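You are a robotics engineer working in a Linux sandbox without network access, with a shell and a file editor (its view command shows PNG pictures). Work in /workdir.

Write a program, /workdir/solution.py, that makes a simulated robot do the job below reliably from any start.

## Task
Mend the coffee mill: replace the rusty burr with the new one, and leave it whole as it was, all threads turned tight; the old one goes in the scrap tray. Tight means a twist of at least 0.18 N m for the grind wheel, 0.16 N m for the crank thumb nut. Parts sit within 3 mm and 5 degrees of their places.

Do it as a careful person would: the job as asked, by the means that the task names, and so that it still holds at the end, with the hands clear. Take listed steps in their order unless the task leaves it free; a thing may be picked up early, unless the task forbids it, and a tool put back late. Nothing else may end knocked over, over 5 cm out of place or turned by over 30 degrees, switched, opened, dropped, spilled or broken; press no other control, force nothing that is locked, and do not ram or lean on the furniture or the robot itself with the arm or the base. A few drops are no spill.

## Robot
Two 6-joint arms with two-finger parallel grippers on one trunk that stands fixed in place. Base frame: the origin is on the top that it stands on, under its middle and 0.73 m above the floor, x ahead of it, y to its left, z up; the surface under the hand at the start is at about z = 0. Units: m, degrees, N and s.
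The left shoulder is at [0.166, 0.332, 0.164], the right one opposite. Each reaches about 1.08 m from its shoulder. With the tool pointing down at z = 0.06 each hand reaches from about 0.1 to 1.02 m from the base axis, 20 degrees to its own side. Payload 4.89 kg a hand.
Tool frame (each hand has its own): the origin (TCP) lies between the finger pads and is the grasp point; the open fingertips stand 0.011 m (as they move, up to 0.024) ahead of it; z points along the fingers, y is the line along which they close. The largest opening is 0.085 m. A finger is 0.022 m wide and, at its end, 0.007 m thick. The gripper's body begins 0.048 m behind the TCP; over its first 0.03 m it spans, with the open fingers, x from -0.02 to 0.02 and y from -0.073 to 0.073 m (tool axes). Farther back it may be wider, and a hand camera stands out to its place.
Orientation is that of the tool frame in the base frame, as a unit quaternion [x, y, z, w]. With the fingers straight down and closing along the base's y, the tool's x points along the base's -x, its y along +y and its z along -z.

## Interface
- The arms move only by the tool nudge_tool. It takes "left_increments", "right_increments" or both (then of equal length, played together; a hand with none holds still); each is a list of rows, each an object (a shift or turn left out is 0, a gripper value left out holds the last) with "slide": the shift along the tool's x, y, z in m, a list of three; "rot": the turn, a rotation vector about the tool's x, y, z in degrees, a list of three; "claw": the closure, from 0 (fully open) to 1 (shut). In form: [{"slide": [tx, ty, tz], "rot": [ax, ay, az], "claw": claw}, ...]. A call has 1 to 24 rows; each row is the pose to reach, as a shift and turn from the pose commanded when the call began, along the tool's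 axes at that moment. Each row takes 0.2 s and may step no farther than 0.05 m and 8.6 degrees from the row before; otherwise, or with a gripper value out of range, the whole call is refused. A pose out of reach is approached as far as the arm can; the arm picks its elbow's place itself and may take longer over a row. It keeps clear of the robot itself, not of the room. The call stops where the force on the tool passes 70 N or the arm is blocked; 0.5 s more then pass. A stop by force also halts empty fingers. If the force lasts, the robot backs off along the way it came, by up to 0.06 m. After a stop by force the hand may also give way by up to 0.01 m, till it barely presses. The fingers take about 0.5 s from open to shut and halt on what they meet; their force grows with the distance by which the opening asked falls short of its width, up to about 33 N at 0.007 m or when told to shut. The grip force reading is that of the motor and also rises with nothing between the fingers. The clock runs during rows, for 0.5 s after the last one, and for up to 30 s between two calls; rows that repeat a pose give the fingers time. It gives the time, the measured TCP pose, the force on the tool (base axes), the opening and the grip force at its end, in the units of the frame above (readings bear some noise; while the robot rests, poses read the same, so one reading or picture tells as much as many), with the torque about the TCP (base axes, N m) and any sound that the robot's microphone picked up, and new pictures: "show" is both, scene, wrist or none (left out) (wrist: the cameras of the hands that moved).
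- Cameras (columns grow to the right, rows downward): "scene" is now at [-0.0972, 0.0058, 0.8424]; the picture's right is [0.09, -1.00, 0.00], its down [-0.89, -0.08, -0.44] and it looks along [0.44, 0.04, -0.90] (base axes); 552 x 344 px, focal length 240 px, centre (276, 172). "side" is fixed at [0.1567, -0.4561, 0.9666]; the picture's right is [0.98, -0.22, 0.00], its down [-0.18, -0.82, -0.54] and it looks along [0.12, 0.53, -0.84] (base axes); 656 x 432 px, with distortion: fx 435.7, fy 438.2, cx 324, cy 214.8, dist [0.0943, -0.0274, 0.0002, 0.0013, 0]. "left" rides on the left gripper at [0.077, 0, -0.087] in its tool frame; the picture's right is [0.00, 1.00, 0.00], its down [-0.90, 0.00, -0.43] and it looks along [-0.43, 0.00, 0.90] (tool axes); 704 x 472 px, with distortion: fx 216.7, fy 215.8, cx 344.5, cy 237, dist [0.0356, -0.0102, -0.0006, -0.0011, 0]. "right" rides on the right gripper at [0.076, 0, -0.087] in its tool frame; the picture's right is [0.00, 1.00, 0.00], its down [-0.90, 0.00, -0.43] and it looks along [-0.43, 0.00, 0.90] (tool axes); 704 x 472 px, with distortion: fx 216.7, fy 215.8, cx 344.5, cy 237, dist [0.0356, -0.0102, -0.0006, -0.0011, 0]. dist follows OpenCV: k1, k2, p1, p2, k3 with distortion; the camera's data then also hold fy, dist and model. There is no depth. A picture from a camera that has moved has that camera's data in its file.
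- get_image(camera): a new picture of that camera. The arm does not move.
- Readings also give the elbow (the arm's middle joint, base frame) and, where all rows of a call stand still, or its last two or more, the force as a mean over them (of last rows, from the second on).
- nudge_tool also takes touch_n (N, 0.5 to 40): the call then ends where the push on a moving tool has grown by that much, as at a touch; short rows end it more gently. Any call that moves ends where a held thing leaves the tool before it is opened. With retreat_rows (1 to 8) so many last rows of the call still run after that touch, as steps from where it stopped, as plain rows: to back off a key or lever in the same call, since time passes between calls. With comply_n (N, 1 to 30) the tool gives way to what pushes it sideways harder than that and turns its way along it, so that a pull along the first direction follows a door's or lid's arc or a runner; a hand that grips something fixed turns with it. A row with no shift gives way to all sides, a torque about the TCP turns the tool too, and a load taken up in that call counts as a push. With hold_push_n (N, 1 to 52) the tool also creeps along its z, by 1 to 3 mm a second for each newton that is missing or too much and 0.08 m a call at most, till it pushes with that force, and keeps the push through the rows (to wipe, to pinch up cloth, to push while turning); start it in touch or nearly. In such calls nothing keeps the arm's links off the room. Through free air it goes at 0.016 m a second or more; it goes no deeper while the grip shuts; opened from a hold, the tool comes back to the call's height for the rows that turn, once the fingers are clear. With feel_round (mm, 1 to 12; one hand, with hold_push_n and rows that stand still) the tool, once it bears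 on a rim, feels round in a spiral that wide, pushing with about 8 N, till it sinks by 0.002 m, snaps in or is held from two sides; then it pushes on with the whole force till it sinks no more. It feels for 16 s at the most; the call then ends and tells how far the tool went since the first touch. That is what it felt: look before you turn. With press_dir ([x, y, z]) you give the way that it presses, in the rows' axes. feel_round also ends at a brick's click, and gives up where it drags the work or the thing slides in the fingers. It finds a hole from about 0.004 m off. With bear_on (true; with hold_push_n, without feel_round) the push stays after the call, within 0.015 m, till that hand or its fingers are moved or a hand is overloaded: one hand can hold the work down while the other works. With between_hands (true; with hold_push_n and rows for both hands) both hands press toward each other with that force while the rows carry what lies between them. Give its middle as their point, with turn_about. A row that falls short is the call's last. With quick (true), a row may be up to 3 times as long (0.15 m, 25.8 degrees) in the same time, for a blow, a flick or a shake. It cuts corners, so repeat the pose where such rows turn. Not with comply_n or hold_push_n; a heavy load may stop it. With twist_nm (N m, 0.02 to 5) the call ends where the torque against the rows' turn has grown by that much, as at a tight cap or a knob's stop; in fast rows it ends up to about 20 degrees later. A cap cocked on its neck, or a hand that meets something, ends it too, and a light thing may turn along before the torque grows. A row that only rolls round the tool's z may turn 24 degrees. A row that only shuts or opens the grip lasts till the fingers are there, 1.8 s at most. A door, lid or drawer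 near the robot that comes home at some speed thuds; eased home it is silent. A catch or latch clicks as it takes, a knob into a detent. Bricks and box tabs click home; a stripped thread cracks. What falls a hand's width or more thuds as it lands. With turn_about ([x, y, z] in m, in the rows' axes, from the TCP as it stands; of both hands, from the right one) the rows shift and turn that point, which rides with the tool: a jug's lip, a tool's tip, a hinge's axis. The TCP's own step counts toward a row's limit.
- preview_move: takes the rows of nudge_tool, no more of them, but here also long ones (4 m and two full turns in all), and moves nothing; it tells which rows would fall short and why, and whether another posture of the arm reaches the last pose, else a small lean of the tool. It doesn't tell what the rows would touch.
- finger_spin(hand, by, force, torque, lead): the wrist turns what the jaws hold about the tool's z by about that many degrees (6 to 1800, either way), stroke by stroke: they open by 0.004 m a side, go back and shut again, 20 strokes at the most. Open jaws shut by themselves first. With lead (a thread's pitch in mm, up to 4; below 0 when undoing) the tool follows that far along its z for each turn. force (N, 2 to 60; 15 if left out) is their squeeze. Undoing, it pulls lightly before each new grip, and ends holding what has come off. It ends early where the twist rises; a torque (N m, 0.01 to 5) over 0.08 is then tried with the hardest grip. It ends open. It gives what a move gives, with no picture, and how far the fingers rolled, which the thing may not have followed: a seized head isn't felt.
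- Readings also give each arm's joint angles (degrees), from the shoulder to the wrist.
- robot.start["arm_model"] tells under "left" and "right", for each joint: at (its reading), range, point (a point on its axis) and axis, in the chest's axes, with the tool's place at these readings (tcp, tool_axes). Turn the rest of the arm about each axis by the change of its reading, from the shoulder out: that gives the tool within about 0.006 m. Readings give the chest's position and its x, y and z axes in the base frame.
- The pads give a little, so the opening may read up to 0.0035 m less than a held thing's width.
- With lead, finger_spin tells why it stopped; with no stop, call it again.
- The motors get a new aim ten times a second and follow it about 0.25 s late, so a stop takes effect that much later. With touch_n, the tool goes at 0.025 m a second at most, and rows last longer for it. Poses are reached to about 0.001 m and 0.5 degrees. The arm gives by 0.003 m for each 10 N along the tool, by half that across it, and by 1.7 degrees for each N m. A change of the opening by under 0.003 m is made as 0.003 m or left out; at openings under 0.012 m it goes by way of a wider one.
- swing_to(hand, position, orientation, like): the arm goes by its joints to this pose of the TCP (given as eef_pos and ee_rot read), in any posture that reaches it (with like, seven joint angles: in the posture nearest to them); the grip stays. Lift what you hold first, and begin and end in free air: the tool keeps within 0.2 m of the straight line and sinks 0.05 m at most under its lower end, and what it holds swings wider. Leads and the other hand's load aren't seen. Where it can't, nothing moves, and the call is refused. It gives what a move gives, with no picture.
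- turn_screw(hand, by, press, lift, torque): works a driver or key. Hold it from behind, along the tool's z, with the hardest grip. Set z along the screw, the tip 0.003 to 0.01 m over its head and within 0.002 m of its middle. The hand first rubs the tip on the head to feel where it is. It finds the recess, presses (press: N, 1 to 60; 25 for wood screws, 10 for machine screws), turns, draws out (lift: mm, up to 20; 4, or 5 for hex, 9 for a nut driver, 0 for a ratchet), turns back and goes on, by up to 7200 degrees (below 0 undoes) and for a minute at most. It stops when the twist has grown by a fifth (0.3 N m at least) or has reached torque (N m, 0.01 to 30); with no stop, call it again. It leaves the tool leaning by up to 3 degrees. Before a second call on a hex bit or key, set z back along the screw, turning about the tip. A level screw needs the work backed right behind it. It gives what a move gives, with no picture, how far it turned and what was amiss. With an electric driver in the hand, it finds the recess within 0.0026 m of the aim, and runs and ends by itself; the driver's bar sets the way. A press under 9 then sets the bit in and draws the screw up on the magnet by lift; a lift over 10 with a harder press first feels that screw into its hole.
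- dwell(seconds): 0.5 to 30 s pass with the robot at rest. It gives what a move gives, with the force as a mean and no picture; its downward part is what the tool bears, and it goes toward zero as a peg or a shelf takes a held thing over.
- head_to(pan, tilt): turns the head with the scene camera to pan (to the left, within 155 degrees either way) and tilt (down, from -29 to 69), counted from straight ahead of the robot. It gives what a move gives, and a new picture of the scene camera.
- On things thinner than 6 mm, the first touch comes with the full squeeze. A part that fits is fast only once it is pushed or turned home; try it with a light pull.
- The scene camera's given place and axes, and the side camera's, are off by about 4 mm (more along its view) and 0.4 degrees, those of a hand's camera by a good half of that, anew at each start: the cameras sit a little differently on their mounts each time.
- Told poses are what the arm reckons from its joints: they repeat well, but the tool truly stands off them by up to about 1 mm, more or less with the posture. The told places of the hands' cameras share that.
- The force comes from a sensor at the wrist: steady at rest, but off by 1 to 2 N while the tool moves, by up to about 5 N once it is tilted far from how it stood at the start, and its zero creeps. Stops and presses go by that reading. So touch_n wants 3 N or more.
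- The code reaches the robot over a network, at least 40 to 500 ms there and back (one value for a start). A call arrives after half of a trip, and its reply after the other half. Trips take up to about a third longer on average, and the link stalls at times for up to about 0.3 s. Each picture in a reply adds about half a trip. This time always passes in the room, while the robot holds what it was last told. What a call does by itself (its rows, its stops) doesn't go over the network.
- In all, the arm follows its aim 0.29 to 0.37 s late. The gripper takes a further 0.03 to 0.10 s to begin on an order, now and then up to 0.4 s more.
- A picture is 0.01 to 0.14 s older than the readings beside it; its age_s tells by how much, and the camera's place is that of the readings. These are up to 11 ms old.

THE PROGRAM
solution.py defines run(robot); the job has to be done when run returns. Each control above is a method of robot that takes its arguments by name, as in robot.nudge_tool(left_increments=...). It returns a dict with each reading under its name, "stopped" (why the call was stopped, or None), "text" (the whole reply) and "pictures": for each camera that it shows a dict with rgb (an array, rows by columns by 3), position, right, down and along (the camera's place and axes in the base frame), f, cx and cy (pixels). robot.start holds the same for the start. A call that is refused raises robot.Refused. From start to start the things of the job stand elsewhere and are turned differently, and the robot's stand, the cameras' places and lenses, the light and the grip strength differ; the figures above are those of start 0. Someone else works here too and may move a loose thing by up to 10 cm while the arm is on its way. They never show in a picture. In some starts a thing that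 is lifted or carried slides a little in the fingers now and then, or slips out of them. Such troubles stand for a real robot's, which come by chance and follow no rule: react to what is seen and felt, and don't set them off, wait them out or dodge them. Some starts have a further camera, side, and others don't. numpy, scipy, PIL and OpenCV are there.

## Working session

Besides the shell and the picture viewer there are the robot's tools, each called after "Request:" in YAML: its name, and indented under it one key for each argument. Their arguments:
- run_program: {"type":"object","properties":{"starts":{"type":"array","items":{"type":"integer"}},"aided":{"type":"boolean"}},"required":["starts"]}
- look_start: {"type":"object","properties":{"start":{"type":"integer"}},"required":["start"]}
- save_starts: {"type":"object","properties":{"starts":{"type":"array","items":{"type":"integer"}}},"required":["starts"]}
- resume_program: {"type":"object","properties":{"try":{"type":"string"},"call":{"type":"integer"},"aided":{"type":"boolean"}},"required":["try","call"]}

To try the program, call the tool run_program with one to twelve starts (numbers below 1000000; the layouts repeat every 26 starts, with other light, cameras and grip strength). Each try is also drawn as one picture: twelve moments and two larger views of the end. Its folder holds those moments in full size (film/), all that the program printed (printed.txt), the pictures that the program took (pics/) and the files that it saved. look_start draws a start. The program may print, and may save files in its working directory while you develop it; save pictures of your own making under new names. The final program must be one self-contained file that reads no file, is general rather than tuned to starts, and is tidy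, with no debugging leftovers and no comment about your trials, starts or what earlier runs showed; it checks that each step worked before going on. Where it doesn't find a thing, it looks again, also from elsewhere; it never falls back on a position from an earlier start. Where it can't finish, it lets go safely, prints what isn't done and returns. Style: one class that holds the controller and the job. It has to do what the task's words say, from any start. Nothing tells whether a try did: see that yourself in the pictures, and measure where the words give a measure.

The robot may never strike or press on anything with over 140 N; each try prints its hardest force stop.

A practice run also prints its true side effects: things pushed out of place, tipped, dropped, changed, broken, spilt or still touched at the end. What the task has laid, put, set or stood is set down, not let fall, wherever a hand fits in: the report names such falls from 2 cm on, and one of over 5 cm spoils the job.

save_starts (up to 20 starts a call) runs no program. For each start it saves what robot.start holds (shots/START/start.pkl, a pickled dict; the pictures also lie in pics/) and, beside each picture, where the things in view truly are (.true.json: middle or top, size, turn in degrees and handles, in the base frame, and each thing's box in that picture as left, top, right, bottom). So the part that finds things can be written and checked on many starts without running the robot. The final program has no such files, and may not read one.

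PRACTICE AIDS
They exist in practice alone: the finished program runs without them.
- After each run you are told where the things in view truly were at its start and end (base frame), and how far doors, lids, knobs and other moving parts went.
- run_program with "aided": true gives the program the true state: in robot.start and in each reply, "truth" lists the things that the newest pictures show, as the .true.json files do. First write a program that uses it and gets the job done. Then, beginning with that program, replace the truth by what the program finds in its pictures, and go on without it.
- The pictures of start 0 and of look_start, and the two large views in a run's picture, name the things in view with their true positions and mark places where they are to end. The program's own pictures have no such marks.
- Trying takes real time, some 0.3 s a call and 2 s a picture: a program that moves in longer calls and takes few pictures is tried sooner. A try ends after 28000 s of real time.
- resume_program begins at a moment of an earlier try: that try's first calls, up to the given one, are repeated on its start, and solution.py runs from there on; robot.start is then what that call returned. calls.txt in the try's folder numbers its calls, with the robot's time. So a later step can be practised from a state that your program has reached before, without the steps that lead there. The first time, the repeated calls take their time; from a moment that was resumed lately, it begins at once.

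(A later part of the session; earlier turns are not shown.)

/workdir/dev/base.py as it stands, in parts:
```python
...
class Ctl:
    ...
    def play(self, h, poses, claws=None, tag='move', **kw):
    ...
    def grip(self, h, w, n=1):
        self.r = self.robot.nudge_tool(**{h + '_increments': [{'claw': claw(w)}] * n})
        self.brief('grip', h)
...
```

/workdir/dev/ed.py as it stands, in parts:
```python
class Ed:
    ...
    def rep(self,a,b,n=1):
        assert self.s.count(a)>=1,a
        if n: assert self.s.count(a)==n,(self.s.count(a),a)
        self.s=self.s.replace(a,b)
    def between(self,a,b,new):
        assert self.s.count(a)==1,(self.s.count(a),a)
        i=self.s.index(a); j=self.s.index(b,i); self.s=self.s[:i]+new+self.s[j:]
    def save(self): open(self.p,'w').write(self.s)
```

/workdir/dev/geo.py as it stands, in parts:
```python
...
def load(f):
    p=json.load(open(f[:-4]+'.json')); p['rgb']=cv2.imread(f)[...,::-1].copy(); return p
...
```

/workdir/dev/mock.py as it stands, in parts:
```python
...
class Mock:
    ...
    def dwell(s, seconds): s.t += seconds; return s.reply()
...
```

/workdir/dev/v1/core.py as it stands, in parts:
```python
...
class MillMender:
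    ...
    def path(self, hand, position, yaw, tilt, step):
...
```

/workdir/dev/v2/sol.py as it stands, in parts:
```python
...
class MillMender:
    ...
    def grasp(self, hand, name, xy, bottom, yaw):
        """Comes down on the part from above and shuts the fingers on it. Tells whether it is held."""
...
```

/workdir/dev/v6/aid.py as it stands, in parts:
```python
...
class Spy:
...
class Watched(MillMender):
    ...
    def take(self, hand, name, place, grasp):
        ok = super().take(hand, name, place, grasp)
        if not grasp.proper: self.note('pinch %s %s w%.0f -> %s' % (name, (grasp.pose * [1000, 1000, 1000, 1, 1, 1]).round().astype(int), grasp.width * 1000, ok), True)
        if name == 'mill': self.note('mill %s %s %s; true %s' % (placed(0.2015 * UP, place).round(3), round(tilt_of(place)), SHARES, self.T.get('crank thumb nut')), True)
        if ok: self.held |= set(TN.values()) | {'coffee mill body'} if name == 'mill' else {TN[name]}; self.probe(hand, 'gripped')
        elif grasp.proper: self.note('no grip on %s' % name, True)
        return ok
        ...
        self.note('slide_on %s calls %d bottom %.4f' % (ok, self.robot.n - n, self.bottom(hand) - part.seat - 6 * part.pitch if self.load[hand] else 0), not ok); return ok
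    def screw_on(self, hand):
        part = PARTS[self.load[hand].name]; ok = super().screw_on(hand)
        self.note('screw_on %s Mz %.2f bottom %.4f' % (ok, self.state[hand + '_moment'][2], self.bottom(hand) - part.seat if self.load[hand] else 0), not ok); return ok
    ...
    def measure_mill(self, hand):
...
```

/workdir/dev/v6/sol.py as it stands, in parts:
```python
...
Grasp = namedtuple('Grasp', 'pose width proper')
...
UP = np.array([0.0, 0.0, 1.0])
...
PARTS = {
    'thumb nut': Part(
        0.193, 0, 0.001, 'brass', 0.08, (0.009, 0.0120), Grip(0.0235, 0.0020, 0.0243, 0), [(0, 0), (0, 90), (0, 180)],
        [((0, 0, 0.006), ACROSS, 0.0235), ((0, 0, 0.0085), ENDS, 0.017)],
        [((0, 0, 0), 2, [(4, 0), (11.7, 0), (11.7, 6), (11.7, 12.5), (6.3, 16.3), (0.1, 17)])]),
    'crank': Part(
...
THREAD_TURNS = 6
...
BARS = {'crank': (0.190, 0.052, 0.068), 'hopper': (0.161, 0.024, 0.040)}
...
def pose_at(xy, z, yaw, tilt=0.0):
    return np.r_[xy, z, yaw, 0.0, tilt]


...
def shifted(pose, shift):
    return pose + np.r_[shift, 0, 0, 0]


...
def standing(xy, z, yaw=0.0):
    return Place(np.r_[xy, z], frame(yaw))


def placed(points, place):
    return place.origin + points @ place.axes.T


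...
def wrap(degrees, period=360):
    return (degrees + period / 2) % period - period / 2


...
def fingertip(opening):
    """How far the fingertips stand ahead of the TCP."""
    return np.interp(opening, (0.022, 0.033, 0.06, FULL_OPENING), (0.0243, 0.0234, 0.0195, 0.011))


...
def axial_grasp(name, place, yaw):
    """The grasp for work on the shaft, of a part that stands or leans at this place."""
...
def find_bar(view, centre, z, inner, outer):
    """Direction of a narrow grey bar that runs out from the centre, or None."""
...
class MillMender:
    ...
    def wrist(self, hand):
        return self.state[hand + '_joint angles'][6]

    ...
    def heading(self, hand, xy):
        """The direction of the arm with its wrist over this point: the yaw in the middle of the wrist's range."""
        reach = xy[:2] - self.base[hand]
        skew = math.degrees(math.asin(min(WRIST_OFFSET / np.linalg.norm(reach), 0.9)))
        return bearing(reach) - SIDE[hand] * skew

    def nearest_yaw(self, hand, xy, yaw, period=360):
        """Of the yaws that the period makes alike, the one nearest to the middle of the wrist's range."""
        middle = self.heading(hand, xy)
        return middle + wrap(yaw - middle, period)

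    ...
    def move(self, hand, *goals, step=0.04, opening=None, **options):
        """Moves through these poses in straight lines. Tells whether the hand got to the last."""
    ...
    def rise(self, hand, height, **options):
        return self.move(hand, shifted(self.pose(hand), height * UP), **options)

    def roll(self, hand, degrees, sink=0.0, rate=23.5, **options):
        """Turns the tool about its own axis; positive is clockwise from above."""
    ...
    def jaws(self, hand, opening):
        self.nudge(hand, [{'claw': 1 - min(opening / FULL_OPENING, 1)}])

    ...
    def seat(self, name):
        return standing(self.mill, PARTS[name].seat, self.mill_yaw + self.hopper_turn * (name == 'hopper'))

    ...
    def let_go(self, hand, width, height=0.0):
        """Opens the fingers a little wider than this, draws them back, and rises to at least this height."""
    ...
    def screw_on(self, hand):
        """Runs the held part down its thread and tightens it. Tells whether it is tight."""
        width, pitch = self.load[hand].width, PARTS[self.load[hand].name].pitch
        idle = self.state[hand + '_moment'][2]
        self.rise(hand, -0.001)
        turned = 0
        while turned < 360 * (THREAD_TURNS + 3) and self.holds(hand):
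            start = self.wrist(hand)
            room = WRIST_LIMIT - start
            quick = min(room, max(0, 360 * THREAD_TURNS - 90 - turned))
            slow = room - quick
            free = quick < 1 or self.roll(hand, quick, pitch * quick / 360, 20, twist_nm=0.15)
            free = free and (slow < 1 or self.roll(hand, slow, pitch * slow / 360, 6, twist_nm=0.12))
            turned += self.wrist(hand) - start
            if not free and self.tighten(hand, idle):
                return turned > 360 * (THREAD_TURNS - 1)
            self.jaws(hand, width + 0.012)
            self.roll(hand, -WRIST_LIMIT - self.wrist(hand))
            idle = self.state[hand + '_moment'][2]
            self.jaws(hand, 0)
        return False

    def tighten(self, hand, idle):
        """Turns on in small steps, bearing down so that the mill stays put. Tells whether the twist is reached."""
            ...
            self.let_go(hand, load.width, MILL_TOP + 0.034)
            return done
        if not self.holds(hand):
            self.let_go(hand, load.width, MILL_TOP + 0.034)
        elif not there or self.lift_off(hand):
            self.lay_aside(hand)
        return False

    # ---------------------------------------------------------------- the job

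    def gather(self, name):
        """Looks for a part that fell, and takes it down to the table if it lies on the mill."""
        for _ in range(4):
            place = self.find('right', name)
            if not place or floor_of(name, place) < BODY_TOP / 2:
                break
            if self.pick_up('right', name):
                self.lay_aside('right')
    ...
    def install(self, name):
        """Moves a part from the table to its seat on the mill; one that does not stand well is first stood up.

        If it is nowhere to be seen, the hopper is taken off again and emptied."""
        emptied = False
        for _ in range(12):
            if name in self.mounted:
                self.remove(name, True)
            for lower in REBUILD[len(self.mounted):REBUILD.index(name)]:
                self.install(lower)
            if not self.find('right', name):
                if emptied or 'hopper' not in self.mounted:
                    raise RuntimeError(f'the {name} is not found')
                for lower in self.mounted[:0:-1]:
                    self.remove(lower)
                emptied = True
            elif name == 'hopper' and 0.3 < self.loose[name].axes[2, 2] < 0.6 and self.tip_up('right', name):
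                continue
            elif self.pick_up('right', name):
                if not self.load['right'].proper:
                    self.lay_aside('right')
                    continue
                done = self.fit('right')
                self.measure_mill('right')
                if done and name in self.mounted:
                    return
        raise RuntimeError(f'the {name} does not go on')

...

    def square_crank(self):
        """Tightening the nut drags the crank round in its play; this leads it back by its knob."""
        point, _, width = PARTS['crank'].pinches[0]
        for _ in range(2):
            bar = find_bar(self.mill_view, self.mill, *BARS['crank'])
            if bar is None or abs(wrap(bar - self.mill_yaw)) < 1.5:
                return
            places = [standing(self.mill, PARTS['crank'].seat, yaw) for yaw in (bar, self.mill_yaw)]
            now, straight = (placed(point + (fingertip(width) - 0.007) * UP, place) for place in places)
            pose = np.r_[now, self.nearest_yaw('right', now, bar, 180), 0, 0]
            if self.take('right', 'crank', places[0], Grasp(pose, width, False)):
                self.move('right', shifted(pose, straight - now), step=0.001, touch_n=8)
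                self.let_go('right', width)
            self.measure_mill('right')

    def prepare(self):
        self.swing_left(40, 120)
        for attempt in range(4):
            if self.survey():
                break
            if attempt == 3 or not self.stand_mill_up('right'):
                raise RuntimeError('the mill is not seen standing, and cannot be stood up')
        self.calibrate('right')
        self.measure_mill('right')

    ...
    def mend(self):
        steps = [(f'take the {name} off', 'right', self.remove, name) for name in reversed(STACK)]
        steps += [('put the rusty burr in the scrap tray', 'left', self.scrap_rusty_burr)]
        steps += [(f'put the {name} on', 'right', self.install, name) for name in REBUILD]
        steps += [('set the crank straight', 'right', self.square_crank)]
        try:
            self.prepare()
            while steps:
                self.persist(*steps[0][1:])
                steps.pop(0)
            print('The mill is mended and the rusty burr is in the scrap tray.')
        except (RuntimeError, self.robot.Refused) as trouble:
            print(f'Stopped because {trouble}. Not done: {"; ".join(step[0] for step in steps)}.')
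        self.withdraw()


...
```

Request:
run_program:
  starts: [164,165,166,167]
  aided: true

```text
start 164: the program ran to its end; ended at 1013 s after 564 calls; force stops 0; side effects: none; picture: runs/042_start164/film.png
truly, at the start (base frame, m): coffee mill body middle [0.283, -0.022, 0.064], turned 171.0 degrees; new burr middle [0.26, -0.367, 0.02], turned -64.0 degrees; mill hopper middle [0.277, -0.052, 0.063], turned 172.0 degrees; lock collar middle [0.271, -0.095, 0.063], turned 171.0 degrees; mill crank middle [0.219, -0.115, 0.062], turned 171.0 degrees; grind wheel middle [0.273, -0.086, 0.063], turned 171.0 degrees; crank thumb nut middle [0.268, -0.12, 0.063], turned 171.0 degrees; cmill scrap top [0.218, 0.324, 0.004], turned -110.0 degrees; coffee mill leaflet middle [0.625, -0.093, 0.133], turned -92.0 degrees; coffee mill drawer middle [0.294, 0.052, 0.086], slid to -0.0 (shut 0.0, open 0.06)
truly, at the end (base frame, m): coffee mill body middle [0.284, -0.044, 0.102], turned 176.0 degrees; new burr middle [0.284, -0.044, 0.119], turned -14.0 degrees; mill hopper middle [0.284, -0.043, 0.133], turned 176.0 degrees; lock collar middle [0.284, -0.044, 0.176], turned -94.0 degrees; mill crank middle [0.235, -0.038, 0.203], turned 173.0 degrees; grind wheel middle [0.284, -0.044, 0.167], turned 65.0 degrees; crank thumb nut middle [0.284, -0.044, 0.201], turned -48.0 degrees; rusty burr middle [0.224, 0.319, 0.02], turned 112.0 degrees; cmill scrap top [0.218, 0.324, 0.004], turned -110.0 degrees; coffee mill drawer middle [0.285, -0.023, 0.028], slid to 0.0 (shut 0.0, open 0.06); coffee mill leaflet middle [0.625, -0.093, 0.133], turned -92.0 degrees; scrap tray middle [0.218, 0.324, 0.015], turned -110.0 degrees
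truly, parts that move: coffee mill drawer slides from 0 (shut) to 60 (open) mm: -0 at the start, -0 to -0 on the way, 0 at the end
13 survey False [ 0.286 -0.058]
30 pinch mill [ 268 -126   76   81    0  -12] w24 -> True
30 mill [ 0.269 -0.118  0.061] 91 ['0.50/91']; true {'name': 'crank thumb nut', 'centre': [0.268, -0.12, 0.063], 'size': [0.024, 0.023, 0.017], 'yaw': 171.0, 'tilt': 91, 'foot_top_z': [0.05, 0.076]}
before 544 mine -2.8 [175.0, 172.0, -96.0, -49.0, 64.0]
548 pinch crank [192 -28 230  -8   0   0] w26 -> True
557 pinch crank [191 -30 230  -7   0   0] w26 -> True
after 563 mine -3.0 [176.0, 173.0, -94.0, -48.0, 65.0]
The mill is mended and the rusty burr is in the scrap tray.

start 165: the program ran to its end; ended at 996 s after 561 calls; force stops 0; side effects: none; picture: runs/042_start165/film.png
truly, at the start (base frame, m): coffee mill body middle [0.33, -0.157, 0.102], turned -69.0 degrees; new burr middle [0.254, -0.362, 0.02], turned -126.0 degrees; mill hopper middle [0.33, -0.157, 0.133], turned -69.0 degrees; lock collar middle [0.33, -0.157, 0.176], turned -69.0 degrees; mill crank middle [0.348, -0.203, 0.203], turned -69.0 degrees; grind wheel middle [0.33, -0.157, 0.168], turned -69.0 degrees; crank thumb nut middle [0.33, -0.157, 0.201], turned -69.0 degrees; rusty burr middle [0.33, -0.157, 0.119], turned -69.0 degrees; cmill scrap top [0.244, 0.354, 0.004], turned -61.0 degrees; coffee mill leaflet middle [0.621, 0.022, 0.133], turned -97.0 degrees
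truly, at the end (base frame, m): coffee mill body middle [0.34, -0.15, 0.102], turned -52.0 degrees; new burr middle [0.339, -0.15, 0.119], turned -99.0 degrees; mill hopper middle [0.34, -0.15, 0.133], turned -53.0 degrees; lock collar middle [0.34, -0.15, 0.176], turned 37.0 degrees; mill crank middle [0.369, -0.19, 0.203], turned -53.0 degrees; grind wheel middle [0.34, -0.15, 0.167], turned -163.0 degrees; crank thumb nut middle [0.34, -0.15, 0.201], turned -177.0 degrees; rusty burr middle [0.254, 0.35, 0.02], turned -120.0 degrees; cmill scrap top [0.244, 0.354, 0.004], turned -61.0 degrees; coffee mill drawer middle [0.323, -0.163, 0.028], slid to 0.0 (shut 0.0, open 0.06); coffee mill leaflet middle [0.621, 0.022, 0.133], turned -97.0 degrees; blue parts tray middle [0.254, -0.362, 0.006], turned -126.0 degrees
truly, parts that move: coffee mill drawer slides from 0 (shut) to 60 (open) mm: 0 at the start, 0 to 0 on the way, 0 at the end
86 LOST crank at [ 0.548 -0.346  0.046] in ['set_down', 'lay_aside']
428 no grip on crank
432 MOVED mill crank [0.515, -0.342, 0.023] 173.0 -> [0.588, -0.35, 0.023] 173.0 tilt 0
before 541 mine -3.1 [-55.0, -58.0, 33.0, 179.0, -167.0]
545 pinch crank [ 388 -230  230  -58    0    0] w26 -> True
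554 pinch crank [ 394 -227  230  -55    0    0] w26 -> True
after 560 mine -1.1 [-52.0, -53.0, 37.0, -177.0, -163.0]
The mill is mended and the rusty burr is in the scrap tray.

start 166: the program ran to its end; ended at 1109 s after 534 calls; force stops 0; side effects: none; picture: runs/042_start166/film.png
truly, at the start (base frame, m): coffee mill body middle [0.277, -0.171, 0.102], turned -25.0 degrees; new burr middle [0.264, -0.416, 0.02], turned -104.0 degrees; mill hopper middle [0.277, -0.171, 0.133], turned -25.0 degrees; lock collar middle [0.278, -0.171, 0.176], turned -22.0 degrees; mill crank middle [0.324, -0.189, 0.203], turned -22.0 degrees; grind wheel middle [0.277, -0.171, 0.167], turned -30.0 degrees; crank thumb nut middle [0.277, -0.171, 0.201], turned -27.0 degrees; rusty burr middle [0.278, -0.171, 0.119], turned -24.0 degrees; cmill scrap top [0.207, 0.271, 0.004], turned -99.0 degrees; coffee mill leaflet middle [0.616, 0.032, 0.133], turned -98.0 degrees
truly, at the end (base frame, m): coffee mill body middle [0.283, -0.17, 0.102], turned -26.0 degrees; new burr middle [0.283, -0.17, 0.119], turned -58.0 degrees; mill hopper middle [0.283, -0.169, 0.133], turned -22.0 degrees; mill crank middle [0.327, -0.192, 0.203], turned -28.0 degrees; grind wheel middle [0.283, -0.17, 0.167], turned -126.0 degrees; crank thumb nut middle [0.283, -0.17, 0.201], turned -148.0 degrees; rusty burr middle [0.214, 0.262, 0.02], turned -118.0 degrees; cmill scrap top [0.207, 0.271, 0.004], turned -99.0 degrees; coffee mill drawer middle [0.274, -0.188, 0.028], slid to 0.0 (shut 0.0, open 0.06); coffee mill leaflet middle [0.616, 0.032, 0.133], turned -98.0 degrees; blue parts tray middle [0.264, -0.416, 0.006], turned -104.0 degrees
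truly, parts that move: coffee mill drawer slides from 0 (shut) to 60 (open) mm: 0 at the start, 0 to 0 on the way, 0 at the end
before 514 mine -3.9 [-28.0, -31.0, None, -151.0, -129.0]
518 pinch crank [ 363 -221  230  -31    0    0] w26 -> True
527 pinch crank [ 366 -216  230  -29    0    0] w26 -> True
after 533 mine -2.1 [-26.0, -28.0, None, -148.0, -126.0]
The mill is mended and the rusty burr is in the scrap tray.

start 167: the program ran to its end; ended at 1120 s after 614 calls; force stops 0; side effects: none; picture: runs/042_start167/film.png
truly, at the start (base frame, m): coffee mill body middle [0.187, -0.087, 0.102], turned -79.0 degrees; new burr middle [0.225, -0.39, 0.02], turned -59.0 degrees; mill hopper middle [0.187, -0.087, 0.133], turned -79.0 degrees; lock collar middle [0.187, -0.087, 0.176], turned -79.0 degrees; mill crank middle [0.196, -0.135, 0.203], turned -79.0 degrees; grind wheel middle [0.187, -0.087, 0.168], turned -79.0 degrees; crank thumb nut middle [0.187, -0.087, 0.201], turned -79.0 degrees; rusty burr middle [0.187, -0.087, 0.119], turned -79.0 degrees; cmill scrap top [0.266, 0.286, 0.004], turned -86.0 degrees; coffee mill leaflet middle [0.631, -0.07, 0.133], turned -98.0 degrees
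truly, at the end (base frame, m): coffee mill body middle [0.191, -0.089, 0.102], turned -79.0 degrees; new burr middle [0.191, -0.089, 0.119], turned -1.0 degrees; mill hopper middle [0.191, -0.089, 0.133], turned -80.0 degrees; lock collar middle [0.191, -0.089, 0.176], turned 99.0 degrees; mill crank middle [0.198, -0.138, 0.203], turned -82.0 degrees; grind wheel middle [0.191, -0.089, 0.167], turned 73.0 degrees; crank thumb nut middle [0.191, -0.089, 0.201], turned 50.0 degrees; rusty burr middle [0.274, 0.28, 0.02], turned 179.0 degrees; cmill scrap top [0.266, 0.286, 0.004], turned -86.0 degrees; coffee mill drawer middle [0.17, -0.093, 0.028], slid to 0.0 (shut 0.0, open 0.06); scrap tray middle [0.266, 0.286, 0.015], turned -86.0 degrees
truly, parts that move: coffee mill drawer slides from 0 (shut) to 60 (open) mm: 0 at the start, 0 to 0 on the way, 0 at the end
282 LOST hopper at [ 0.44  -0.421  0.102] in ['pick_up', 'install']
350 LOST wheel at [ 0.346 -0.17   0.07 ] in ['fit', 'install']
473 LOST crank at [0.393 0.125 0.072] in ['fit', 'install']
before 592 mine -4.8 [-81.0, -86.0, 95.0, 46.0, 70.0]
596 pinch crank [ 196 -182  230   94    0    0] w26 -> True
606 pinch crank [ 200 -183  230   96    0    0] w26 -> True
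after 613 mine -2.5 [-79.0, -82.0, 99.0, 50.0, 73.0]
The mill is mended and the rusty burr is in the scrap tray.
```

```bash
cd /workdir && grep -h "square_crank" runs/042_start164/calls.log runs/042_start167/calls.log | grep -v "travel\|let_go" | cut -c1-200; grep -h "thumb nut.*\(tighten\|torque grew\)" runs/042_start167/calls.log | cut -c1-130
cat > dev/v6/tt.py <<'E'


class TT(Watched):
    PROBE = False
    def grab(self, turn):
        yaw = self.heading('right', self.mill) + turn
        return self.take('right', 'thumb nut', self.seat('thumb nut'), axial_grasp('thumb nut', self.seat('thumb nut'), yaw))
    def report(self, tag):
        self.let_go('right', 0.0235, 0.26); self.measure_mill('right')
        print(tag, 'crank %.1f body %.1f' % (wrap(find_bar(self.mill_view, self.mill, *BARS['crank']) - self.mill_yaw), self.mill_yaw))
    def mend(self):
        h = 'right'; self.prepare(); self.handled = 'thumb nut'
        for variant in ('steps', 'big', 'one', 'nopress', 'wait', 'steps', 'big', 'one'):
            self.grab(-166)
            for k in range(2):
                self.roll(h, -332, -0.00092); self.jaws(h, 0.036)
                if k == 0: self.roll(h, 332); self.jaws(h, 0)
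            idle = self.state['right_moment'][2]; self.jaws(h, 0)
            self.roll(h, 332, 0.00092, 20); self.jaws(h, 0.036); self.roll(h, -332); self.jaws(h, 0)
            self.roll(h, 200, 0.00055, 20); self.jaws(h, 0.036); self.roll(h, -200); self.jaws(h, 0)
            w0 = self.wrist(h); self.roll(h, 300, 0.0008, 6, twist_nm=0.12); w1 = self.wrist(h); ms = []
            if variant != 'nopress': self.rise(h, -0.0015)
            for _ in range(25):
                m = self.state['right_moment'][2] - idle; ms.append(round(m, 2))
                if m > 0.3: break
                self.roll(h, {'big': np.clip((0.33 - m) / 0.014, 3, 12), 'one': 22 if len(ms) == 1 else 4}.get(variant, 2.5), rate=8)
            if variant == 'wait': self.robot.dwell(seconds=20)
            print(round(w1 - w0), round(self.wrist(h) - w1), ms, end=' ')
            self.report(variant)

def run(robot):
    TT(Spy(robot)).mend()
E
cat dev/v6/sol.py dev/v6/aid.py dev/v6/tt.py > solution.py; python3 -c "import solution"
```

```text
547 t989 crank take<square_crank r [0.1921 -0.0285 0.2296] F[-0.1 0.7 1] M[-0.11 -0.05 -0.01] w41.2 j 52 -12 60 
548 t990 crank jaws<take<square_crank r [0.192 -0.0285 0.2298] F[-0.6 0.3 1.6] M[-0.12 -0.07 0.01] w25.9 j 52 -12 60 
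549 t992  square_crank r [0.1912 -0.0318 0.2298] F[-2.2 4.9 1.6] M[-0.02 -0.02 0.27] w25.9 j 52 -12 59 
556 t1003 crank take<square_crank r [0.1912 -0.0309 0.2295] F[0 0.6 1.4] M[-0.09 -0.02 0] w40.9 j 52 -12 60 
557 t1004 crank jaws<take<square_crank r [0.1912 -0.0307 0.2299] F[-0.7 0.3 2.1] M[-0.06 -0.07 -0.01] w25.9 j 52 -12 60 
558 t1006  square_crank r [0.1903 -0.0337 0.2304] F[-1.8 4.8 1.9] M[0.03 0.05 0.27] w25.9 j 52 -12 59 
595 t1091 crank take<square_crank r [0.1961 -0.1822 0.2299] F[0.7 0.4 2] M[-0.02 0.1 0.03] w41.1 j 31 -36 -64 
596 t1092 crank jaws<take<square_crank r [0.1958 -0.1824 0.23] F[1.1 0.1 2.3] M[-0.03 0.14 0.03] w25.8 j 31 -36 -64 
597 t1094  square_crank r [0.1998 -0.183 0.2296] F[-0.4 -2.8 2.1] M[-0.01 -0.12 0.11] w25.8 j 30 -36 -64 stopped in row 8 (right hand): the force on the tool changed by as much as was asked; the comma
605 t1107 crank take<square_crank r [0.2005 -0.1834 0.2299] F[0.7 0.4 1.9] M[-0.02 0.1 0.03] w40.8 j 30 -36 -66 
606 t1108 crank jaws<take<square_crank r [0.2005 -0.1835 0.2301] F[0.4 -0.3 2.5] M[0.03 0 -0.01] w25.8 j 30 -36 -67 
607 t1111  square_crank r [0.2052 -0.183 0.2307] F[-4.3 -2.9 6.4] M[-0.06 0.18 0.29] w25.8 j 29 -36 -68 
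571 t1061 thumb nut roll<screw_on<fit r [0.1882 -0.0877 0.2186] F[0.6 0.5 2.1] M[-0.05 0.09 -0.11] w24.1 j 47 -20 3 stopped in row
572 t1062 thumb nut tighten<screw_on<fit r [0.1882 -0.0877 0.2186] F[0.3 0.2 4.9] M[-0.09 0.12 -0.04] w24.1 j 47 -20 2 
573 t1063 thumb nut roll<tighten<screw_on r [0.1882 -0.0877 0.2186] F[0.5 0.1 4.8] M[-0.08 0.08 0.16] w24.1 j 47 -20 4 
574 t1064 thumb nut roll<tighten<screw_on r [0.1883 -0.0877 0.2186] F[0.4 -0.1 4.7] M[-0.07 0.09 0.17] w24.1 j 47 -20 7 
575 t1066 thumb nut roll<tighten<screw_on r [0.1884 -0.0875 0.2185] F[0.6 -0.3 4.3] M[-0.02 0.1 0.14] w23.5 j 47 -20 10 
576 t1067 thumb nut roll<tighten<screw_on r [0.1885 -0.0875 0.2185] F[0.7 0.1 4.6] M[-0.04 0.11 0.11] w23.5 j 47 -20 12 
577 t1068 thumb nut roll<tighten<screw_on r [0.1888 -0.0874 0.2181] F[0.2 0.3 4.9] M[-0.06 0.04 0.08] w23.5 j 47 -20 15 
578 t1069 thumb nut roll<tighten<screw_on r [0.1889 -0.0873 0.2181] F[0.5 0 4.6] M[-0.03 0.06 0.01] w23.1 j 47 -20 17 
579 t1070 thumb nut roll<tighten<screw_on r [0.1887 -0.0875 0.218] F[0.2 -0.5 4.9] M[-0.05 0.02 0.1] w22.8 j 47 -20 20 
580 t1071 thumb nut roll<tighten<screw_on r [0.1888 -0.0875 0.218] F[0.4 0.5 5] M[-0.12 0.06 0.19] w22.8 j 47 -20 22 
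581 t1072 thumb nut roll<tighten<screw_on r [0.1889 -0.0875 0.218] F[0.3 -0.3 5.3] M[-0.05 0.09 0.17] w22.8 j 47 -20 24 
582 t1073 thumb nut roll<tighten<screw_on r [0.1889 -0.0875 0.218] F[1.1 -0.4 5.1] M[-0.03 0.15 0.23] w22.8 j 47 -20 27 
583 t1074 thumb nut roll<tighten<screw_on r [0.1888 -0.0875 0.218] F[0.7 -0.6 5.5] M[-0.02 0.11 0.23] w22.8 j 47 -20 29 
584 t1075 thumb nut roll<tighten<screw_on r [0.1889 -0.0876 0.2179] F[0.9 -0.4 4.7] M[-0.01 0.13 0.28] w22.8 j 47 -20 32 
585 t1076 thumb nut roll<tighten<screw_on r [0.1887 -0.0876 0.2179] F[3.4 -1.1 4.9] M[-0.06 0.07 0.28] w22.8 j 47 -20 34 
586 t1077 thumb nut roll<tighten<screw_on r [0.1888 -0.0876 0.2179] F[0.7 -0.5 4.5] M[0.05 0.08 0.32] w22.8 j 47 -20 37 
587 t1078 thumb nut roll<tighten<screw_on r [0.1888 -0.0876 0.2179] F[0.5 -0.4 5.5] M[-0.08 0.1 0.37] w23.1 j 47 -20 39 
```

Request:
run_program:
  starts: [167,162]
  aided: true

```text
start 167: the program ran to its end; ended at 637 s after 328 calls; force stops 0; side effects: none; picture: runs/043_start167/film.png
truly, at the start (base frame, m): coffee mill body middle [0.187, -0.087, 0.102], turned -79.0 degrees; new burr middle [0.225, -0.39, 0.02], turned -59.0 degrees; mill hopper middle [0.187, -0.087, 0.133], turned -79.0 degrees; lock collar middle [0.187, -0.087, 0.176], turned -79.0 degrees; mill crank middle [0.196, -0.135, 0.203], turned -79.0 degrees; grind wheel middle [0.187, -0.087, 0.168], turned -79.0 degrees; crank thumb nut middle [0.187, -0.087, 0.201], turned -79.0 degrees; rusty burr middle [0.187, -0.087, 0.119], turned -79.0 degrees; cmill scrap top [0.266, 0.286, 0.004], turned -86.0 degrees; coffee mill leaflet middle [0.631, -0.07, 0.133], turned -98.0 degrees
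truly, at the end (base frame, m): coffee mill body middle [0.185, -0.089, 0.102], turned -77.0 degrees; new burr middle [0.225, -0.39, 0.02], turned -59.0 degrees; mill hopper middle [0.185, -0.089, 0.133], turned -77.0 degrees; lock collar middle [0.185, -0.089, 0.177], turned -77.0 degrees; mill crank middle [0.191, -0.138, 0.203], turned -83.0 degrees; grind wheel middle [0.185, -0.089, 0.168], turned -61.0 degrees; crank thumb nut middle [0.185, -0.089, 0.201], turned -65.0 degrees; rusty burr middle [0.185, -0.089, 0.119], turned -77.0 degrees; cmill scrap top [0.266, 0.286, 0.004], turned -86.0 degrees; coffee mill drawer middle [0.165, -0.094, 0.028], slid to 0.0 (shut 0.0, open 0.06); scrap tray middle [0.266, 0.286, 0.015], turned -86.0 degrees
truly, parts that move: coffee mill drawer slides from 0 (shut) to 60 (open) mm: 0 at the start, 0 to 0 on the way, 0 at the end
125 37 [-0.01, 0.14, 0.23, 0.2, 0.15, 0.17, 0.12, 0.09, 0.08, 0.03, 0.06, 0.15, 0.22, 0.24, 0.3, 0.34] steps crank -5.8 body 281.2
114 45 [-0.09, 0.26, 0.25, 0.17, 0.04, 0.32] big crank -6.5 body 281.2
105 50 [0.01, 0.28, 0.23, 0.19, 0.11, 0.05, 0.08, 0.25, 0.33] one crank -6.7 body 281.5
104 44 [-0.06, 0.13, 0.14, 0.17, 0.17, 0.22, 0.21, 0.23, 0.24, 0.22, 0.19, 0.15, 0.11, 0.08, 0.0, 0.09, 0.23, 0.28, 0.31] nopress crank -6.8 body 281.8
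107 39 [-0.07, 0.15, 0.16, 0.19, 0.21, 0.22, 0.21, 0.17, 0.14, 0.1, 0.07, -0.03, 0.09, 0.21, 0.24, 0.3, 0.31] wait crank -6.2 body 281.8
99 42 [-0.05, 0.12, 0.13, 0.16, 0.18, 0.22, 0.22, 0.23, 0.19, 0.16, 0.14, 0.09, 0.05, 0.01, 0.13, 0.24, 0.26, 0.32] steps crank -6.3 body 282.5
94 43 [-0.06, 0.2, 0.19, 0.0, 0.31] big crank -6.3 body 283.5
96 41 [-0.03, 0.16, 0.1, 0.06, 0.15, 0.27, 0.34] one crank -6.2 body 283.5

start 162: the program ran to its end; ended at 592 s after 314 calls; force stops 0; side effects: none; picture: runs/043_start162/film.png
truly, at the start (base frame, m): coffee mill body middle [0.329, -0.139, 0.102], turned -67.0 degrees; new burr middle [0.257, -0.342, 0.02], turned -74.0 degrees; mill hopper middle [0.329, -0.139, 0.133], turned -67.0 degrees; lock collar middle [0.329, -0.139, 0.176], turned -67.0 degrees; mill crank middle [0.349, -0.185, 0.203], turned -67.0 degrees; grind wheel middle [0.329, -0.139, 0.168], turned -67.0 degrees; crank thumb nut middle [0.329, -0.139, 0.201], turned -67.0 degrees; rusty burr middle [0.329, -0.139, 0.119], turned -67.0 degrees; cmill scrap top [0.224, 0.386, 0.004], turned -114.0 degrees; coffee mill drawer middle [0.31, -0.147, 0.028], slid to 0.0 (shut 0.0, open 0.06)
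truly, at the end (base frame, m): coffee mill body middle [0.338, -0.136, 0.102], turned -31.0 degrees; new burr middle [0.257, -0.342, 0.02], turned -74.0 degrees; mill hopper middle [0.339, -0.136, 0.133], turned -30.0 degrees; lock collar middle [0.338, -0.136, 0.177], turned -32.0 degrees; mill crank middle [0.378, -0.165, 0.203], turned -37.0 degrees; grind wheel middle [0.338, -0.136, 0.168], turned -12.0 degrees; crank thumb nut middle [0.338, -0.136, 0.201], turned -13.0 degrees; rusty burr middle [0.339, -0.136, 0.119], turned -31.0 degrees; cmill scrap top [0.224, 0.386, 0.004], turned -114.0 degrees; coffee mill drawer middle [0.327, -0.154, 0.028], slid to 0.0 (shut 0.0, open 0.06); coffee mill leaflet middle [0.626, 0.046, 0.133], turned -93.0 degrees; blue parts tray middle [0.257, -0.342, 0.006], turned -74.0 degrees
truly, parts that move: coffee mill drawer slides from 0 (shut) to 60 (open) mm: 0 at the start, 0 to 0 on the way, 0 at the end
122 12 [-0.06, 0.18, 0.18, 0.23, 0.21, 0.31] steps crank -4.4 body 292.8
120 38 [-0.08, 0.29, 0.28, 0.22, 0.08, 0.32] big crank -5.5 body 292.2
114 41 [-0.07, 0.16, 0.1, 0.03, 0.0, 0.22, 0.32] one crank -6.0 body 293.2
111 47 [-0.12, 0.06, 0.11, 0.15, 0.22, 0.23, 0.24, 0.23, 0.18, 0.14, 0.08, 0.05, 0.0, 0.03, 0.17, 0.24, 0.27, 0.28, 0.28, 0.31] nopress crank -6.7 body 292.5
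104 44 [-0.07, 0.12, 0.14, 0.19, 0.21, 0.23, 0.25, 0.25, 0.22, 0.16, 0.12, 0.06, 0.04, -0.01, 0.14, 0.24, 0.3, 0.3, 0.34] wait crank -5.8 body 292.2
74 39 [-0.05, 0.15, 0.17, 0.2, 0.23, 0.24, 0.19, 0.14, 0.11, 0.07, -0.01, 0.03, 0.19, 0.24, 0.26, 0.3, 0.31] 256 MOVED mill crank [0.348, -0.184, 0.203] -74.0 -> [0.372, -0.169, 0.203] -41.0 tilt 0
steps crank -5.6 body 324.5
99 47 [-0.05, 0.19, 0.23, 0.1, 0.23, 0.33] big crank -5.8 body 327.0
88 21 [-0.02, 0.32] one crank -5.6 body 329.0
```

```bash
cd /workdir && cat > dev/v6/tt.py <<'E'


class TT(Watched):
    PROBE = False
    def grab(self, turn):
        yaw = self.heading('right', self.mill) + turn
        return self.take('right', 'thumb nut', self.seat('thumb nut'), axial_grasp('thumb nut', self.seat('thumb nut'), yaw))
    def report(self, tag):
        self.let_go('right', 0.0265, 0.26); self.measure_mill('right')
        self.bar = find_bar(self.mill_view, self.mill, *BARS['crank'])
        print(tag, '%.1f (%.0f)' % (wrap(self.bar - self.mill_yaw), self.mill_yaw), end='; ')
    def knob(self, lead):
        point, _, width = PARTS['crank'].pinches[0]
        places = [standing(self.mill, PARTS['crank'].seat, yaw) for yaw in (self.bar, self.mill_yaw + lead)]
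        now, straight = (placed(point + (fingertip(width) - 0.007) * UP, place) for place in places)
        pose = np.r_[now, self.nearest_yaw('right', now, self.bar, 180), 0, 0]
        if self.take('right', 'crank', places[0], Grasp(pose, width, False)):
            self.move('right', shifted(pose, straight - now), step=0.002); print('F', np.round(self.state['right_force'][:2], 0), end=' ')
    def note(self, s, show=False): super().note(s, show and 'pinch' not in s)
    def mend(self):
        h = 'right'; self.prepare(); self.handled = 'thumb nut'
        for back, lead in ((60, 3), (100, 3), (160, 3), (60, 5), (100, 5), (40, 3), (250, 3)):
            self.grab(-160); self.roll(h, -back, -back / 360000, 10); self.report('back %d' % back)
            self.knob(lead); self.report('lead %d' % lead)
            self.grab(160); idle = self.state['right_moment'][2]; w0 = self.wrist(h)
            self.rise(h, -0.001); self.roll(h, 270, 0.0007, 6, twist_nm=0.12); w1 = self.wrist(h)
            ok = self.tighten(h, idle); print(round(w1 - w0), round(self.wrist(h) - w1), ok, end=' ')
            self.report('tight'); print()

def run(robot):
    if 'arm_model' not in robot.start:
        c = np.array(robot.start['chest position'])
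        robot.start['arm_model'] = {'left': {'point': [np.array([0.06, 0.42, 0]) - c]}, 'right': {'point': [np.array([0.06, -0.42, 0]) - c]}}; print('no model')
    TT(Spy(robot)).mend()
E
cat dev/v6/sol.py dev/v6/aid.py dev/v6/tt.py > solution.py; python3 -c "import solution"; tail -2 runs/042_start167/calls.txt | cut -c1-200
```

```text
613 1118.9 s get_image
614 1120.3 s nudge_tool
```

Request:
resume_program:
  try: "042_start167"
  call: 612
  aided: true

```text
start 167: the program ran to its end; ended at 1643 s after 304 calls; force stops 0; side effects: none; picture: runs/044_start167/film.png
truly, at the start (base frame, m): coffee mill body middle [0.187, -0.087, 0.102], turned -79.0 degrees; new burr middle [0.225, -0.39, 0.02], turned -59.0 degrees; mill hopper middle [0.187, -0.087, 0.133], turned -79.0 degrees; lock collar middle [0.187, -0.087, 0.176], turned -79.0 degrees; mill crank middle [0.196, -0.135, 0.203], turned -79.0 degrees; grind wheel middle [0.187, -0.087, 0.168], turned -79.0 degrees; crank thumb nut middle [0.187, -0.087, 0.201], turned -79.0 degrees; rusty burr middle [0.187, -0.087, 0.119], turned -79.0 degrees; cmill scrap top [0.266, 0.286, 0.004], turned -86.0 degrees; coffee mill leaflet middle [0.631, -0.07, 0.133], turned -98.0 degrees
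truly, at the end (base frame, m): coffee mill body middle [0.19, -0.088, 0.102], turned -79.0 degrees; new burr middle [0.19, -0.088, 0.119], turned 0.0 degrees; mill hopper middle [0.19, -0.088, 0.133], turned -79.0 degrees; lock collar middle [0.19, -0.088, 0.176], turned 96.0 degrees; mill crank middle [0.199, -0.136, 0.203], turned -80.0 degrees; grind wheel middle [0.19, -0.088, 0.167], turned 69.0 degrees; crank thumb nut middle [0.19, -0.088, 0.201], turned 51.0 degrees; rusty burr middle [0.274, 0.28, 0.02], turned 179.0 degrees; cmill scrap top [0.266, 0.286, 0.004], turned -86.0 degrees; coffee mill drawer middle [0.17, -0.092, 0.028], slid to 0.0 (shut 0.0, open 0.06); scrap tray middle [0.266, 0.286, 0.015], turned -86.0 degrees; coffee mill leaflet middle [0.631, -0.07, 0.133], turned -98.0 degrees
truly, parts that move: coffee mill drawer slides from 0 (shut) to 60 (open) mm: 0 at the start, 0 to 0 on the way, 0 at the end
back 60 -2.6 (281); F [-2. -1.] lead 3 2.0 (281); 28 22 True tight -1.0 (281); 
back 100 -0.3 (281); F [-2. -2.] lead 3 2.6 (281); 67 17 True tight 0.3 (281); 
back 160 1.3 (281); F [-3. -2.] lead 3 2.6 (281); 126 35 True tight -0.6 (281); 
back 60 0.1 (281); F [-2. -2.] lead 5 3.7 (281); 31 17 True tight 2.2 (281); 
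back 100 3.2 (281); F [-2. -2.] lead 5 3.4 (281); 69 22 True tight 0.9 (281); 
back 40 1.6 (281); F [-3.  1.] lead 3 1.7 (281); 10 9 True tight 0.6 (281); 
back 250 2.0 (281); F [-0. -2.] lead 3 2.3 (281); 220 9 True tight -0.7 (281);
```

```bash
cd /workdir && python3 - <<'E'
import sys; sys.path.insert(0,'dev')
from ed import Ed
e=Ed('dev/v6/sol.py')
e.between("    def square_crank(self):","    def prepare(self):","")
e.rep("""        steps += [('set the crank straight', 'right', self.square_crank)]
""","")
e.rep("""    def screw_on(self, hand):
        \"\"\"Runs the held part down its thread and tightens it. Tells whether it is tight.\"\"\"""","""    def screw_on(self, hand, turned=0):
        \"\"\"Runs the held part, so far turned on, down its thread and tightens it. Tells whether it is tight.\"\"\"""")
e.rep("""        self.rise(hand, -0.001)
        turned = 0
""","""        self.rise(hand, -0.001)
""")
e.rep("""    # ---------------------------------------------------------------- the job
""","""    def crank_turn(self):
        \"\"\"How far the mounted crank is turned from its place.\"\"\"
        bar = find_bar(self.mill_view, self.mill, *BARS['crank'])
        return 0.0 if bar is None else wrap(bar - self.mill_yaw)

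    def lead_crank(self, hand, turn):
        \"\"\"Takes the mounted crank by its knob and brings it to this turn.\"\"\"
        point, _, width = PARTS['crank'].pinches[0]
        yaws = self.mill_yaw + np.array([self.crank_turn(), turn])
        places = [standing(self.mill, PARTS['crank'].seat, yaw) for yaw in yaws]
        start, goal = (placed(point + (fingertip(width) - 0.007) * UP, place) for place in places)
        pose = pose_at(start[:2], start[2], self.nearest_yaw(hand, start, yaws[0], 180))
        if self.take(hand, 'crank', places[0], Grasp(pose, width, False)):
            self.move(hand, shifted(pose, goal - start), step=0.002)
            self.let_go(hand, width)

    def square_crank(self, hand):
        \"\"\"Tightening the nut drags the crank round in its play. So the nut is slackened, the crank is led
        a little past its place, and the nut is tightened anew. Tells whether the nut is tight.\"\"\"
        def grip_nut(turn):
            place = self.seat('thumb nut')
            return self.take(hand, 'thumb nut', place, axial_grasp('thumb nut', place, self.heading(hand, self.mill) + turn))

        width, tight = PARTS['thumb nut'].grip.width, True
        for _ in range(2):
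            if not tight or abs(self.crank_turn()) < 2 or not grip_nut(0):
                break
            self.rise(hand, -0.0015)
            self.roll(hand, -90, -0.0002, 10)
            self.let_go(hand, width)
            self.measure_mill(hand)
            self.lead_crank(hand, 3)
            self.measure_mill(hand)
            tight = grip_nut(90) and self.screw_on(hand, 360 * THREAD_TURNS - 90)
            self.let_go(hand, width)
            self.measure_mill(hand)
        return tight

    # ---------------------------------------------------------------- the job
""")
e.rep("""                if done and name in self.mounted:
                    return""","""                if done and name in self.mounted and (name != 'thumb nut' or self.square_crank('right')):
                    return""")
e.save()
e=Ed('dev/v6/aid.py')
e.rep("""    def screw_on(self, hand):
        part = PARTS[self.load[hand].name]; ok = super().screw_on(hand)""","""    def square_crank(self, hand):
        a = self.crank_turn(); n = self.robot.n; ok = super().square_crank(hand); self.note('square %s %.1f -> %.1f calls %d' % (ok, a, self.crank_turn(), self.robot.n - n), True); return ok
    def screw_on(self, hand, *a):
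        part = PARTS[self.load[hand].name]; ok = super().screw_on(hand, *a)""")
e.rep("        if not grasp.proper: self.note('pinch","        if not grasp.proper and name not in self.mounted: self.note('pinch")
e.save()
E
cat dev/v6/sol.py dev/v6/aid.py > solution.py; python3 -c "import solution"
```

```text
(no output)
```

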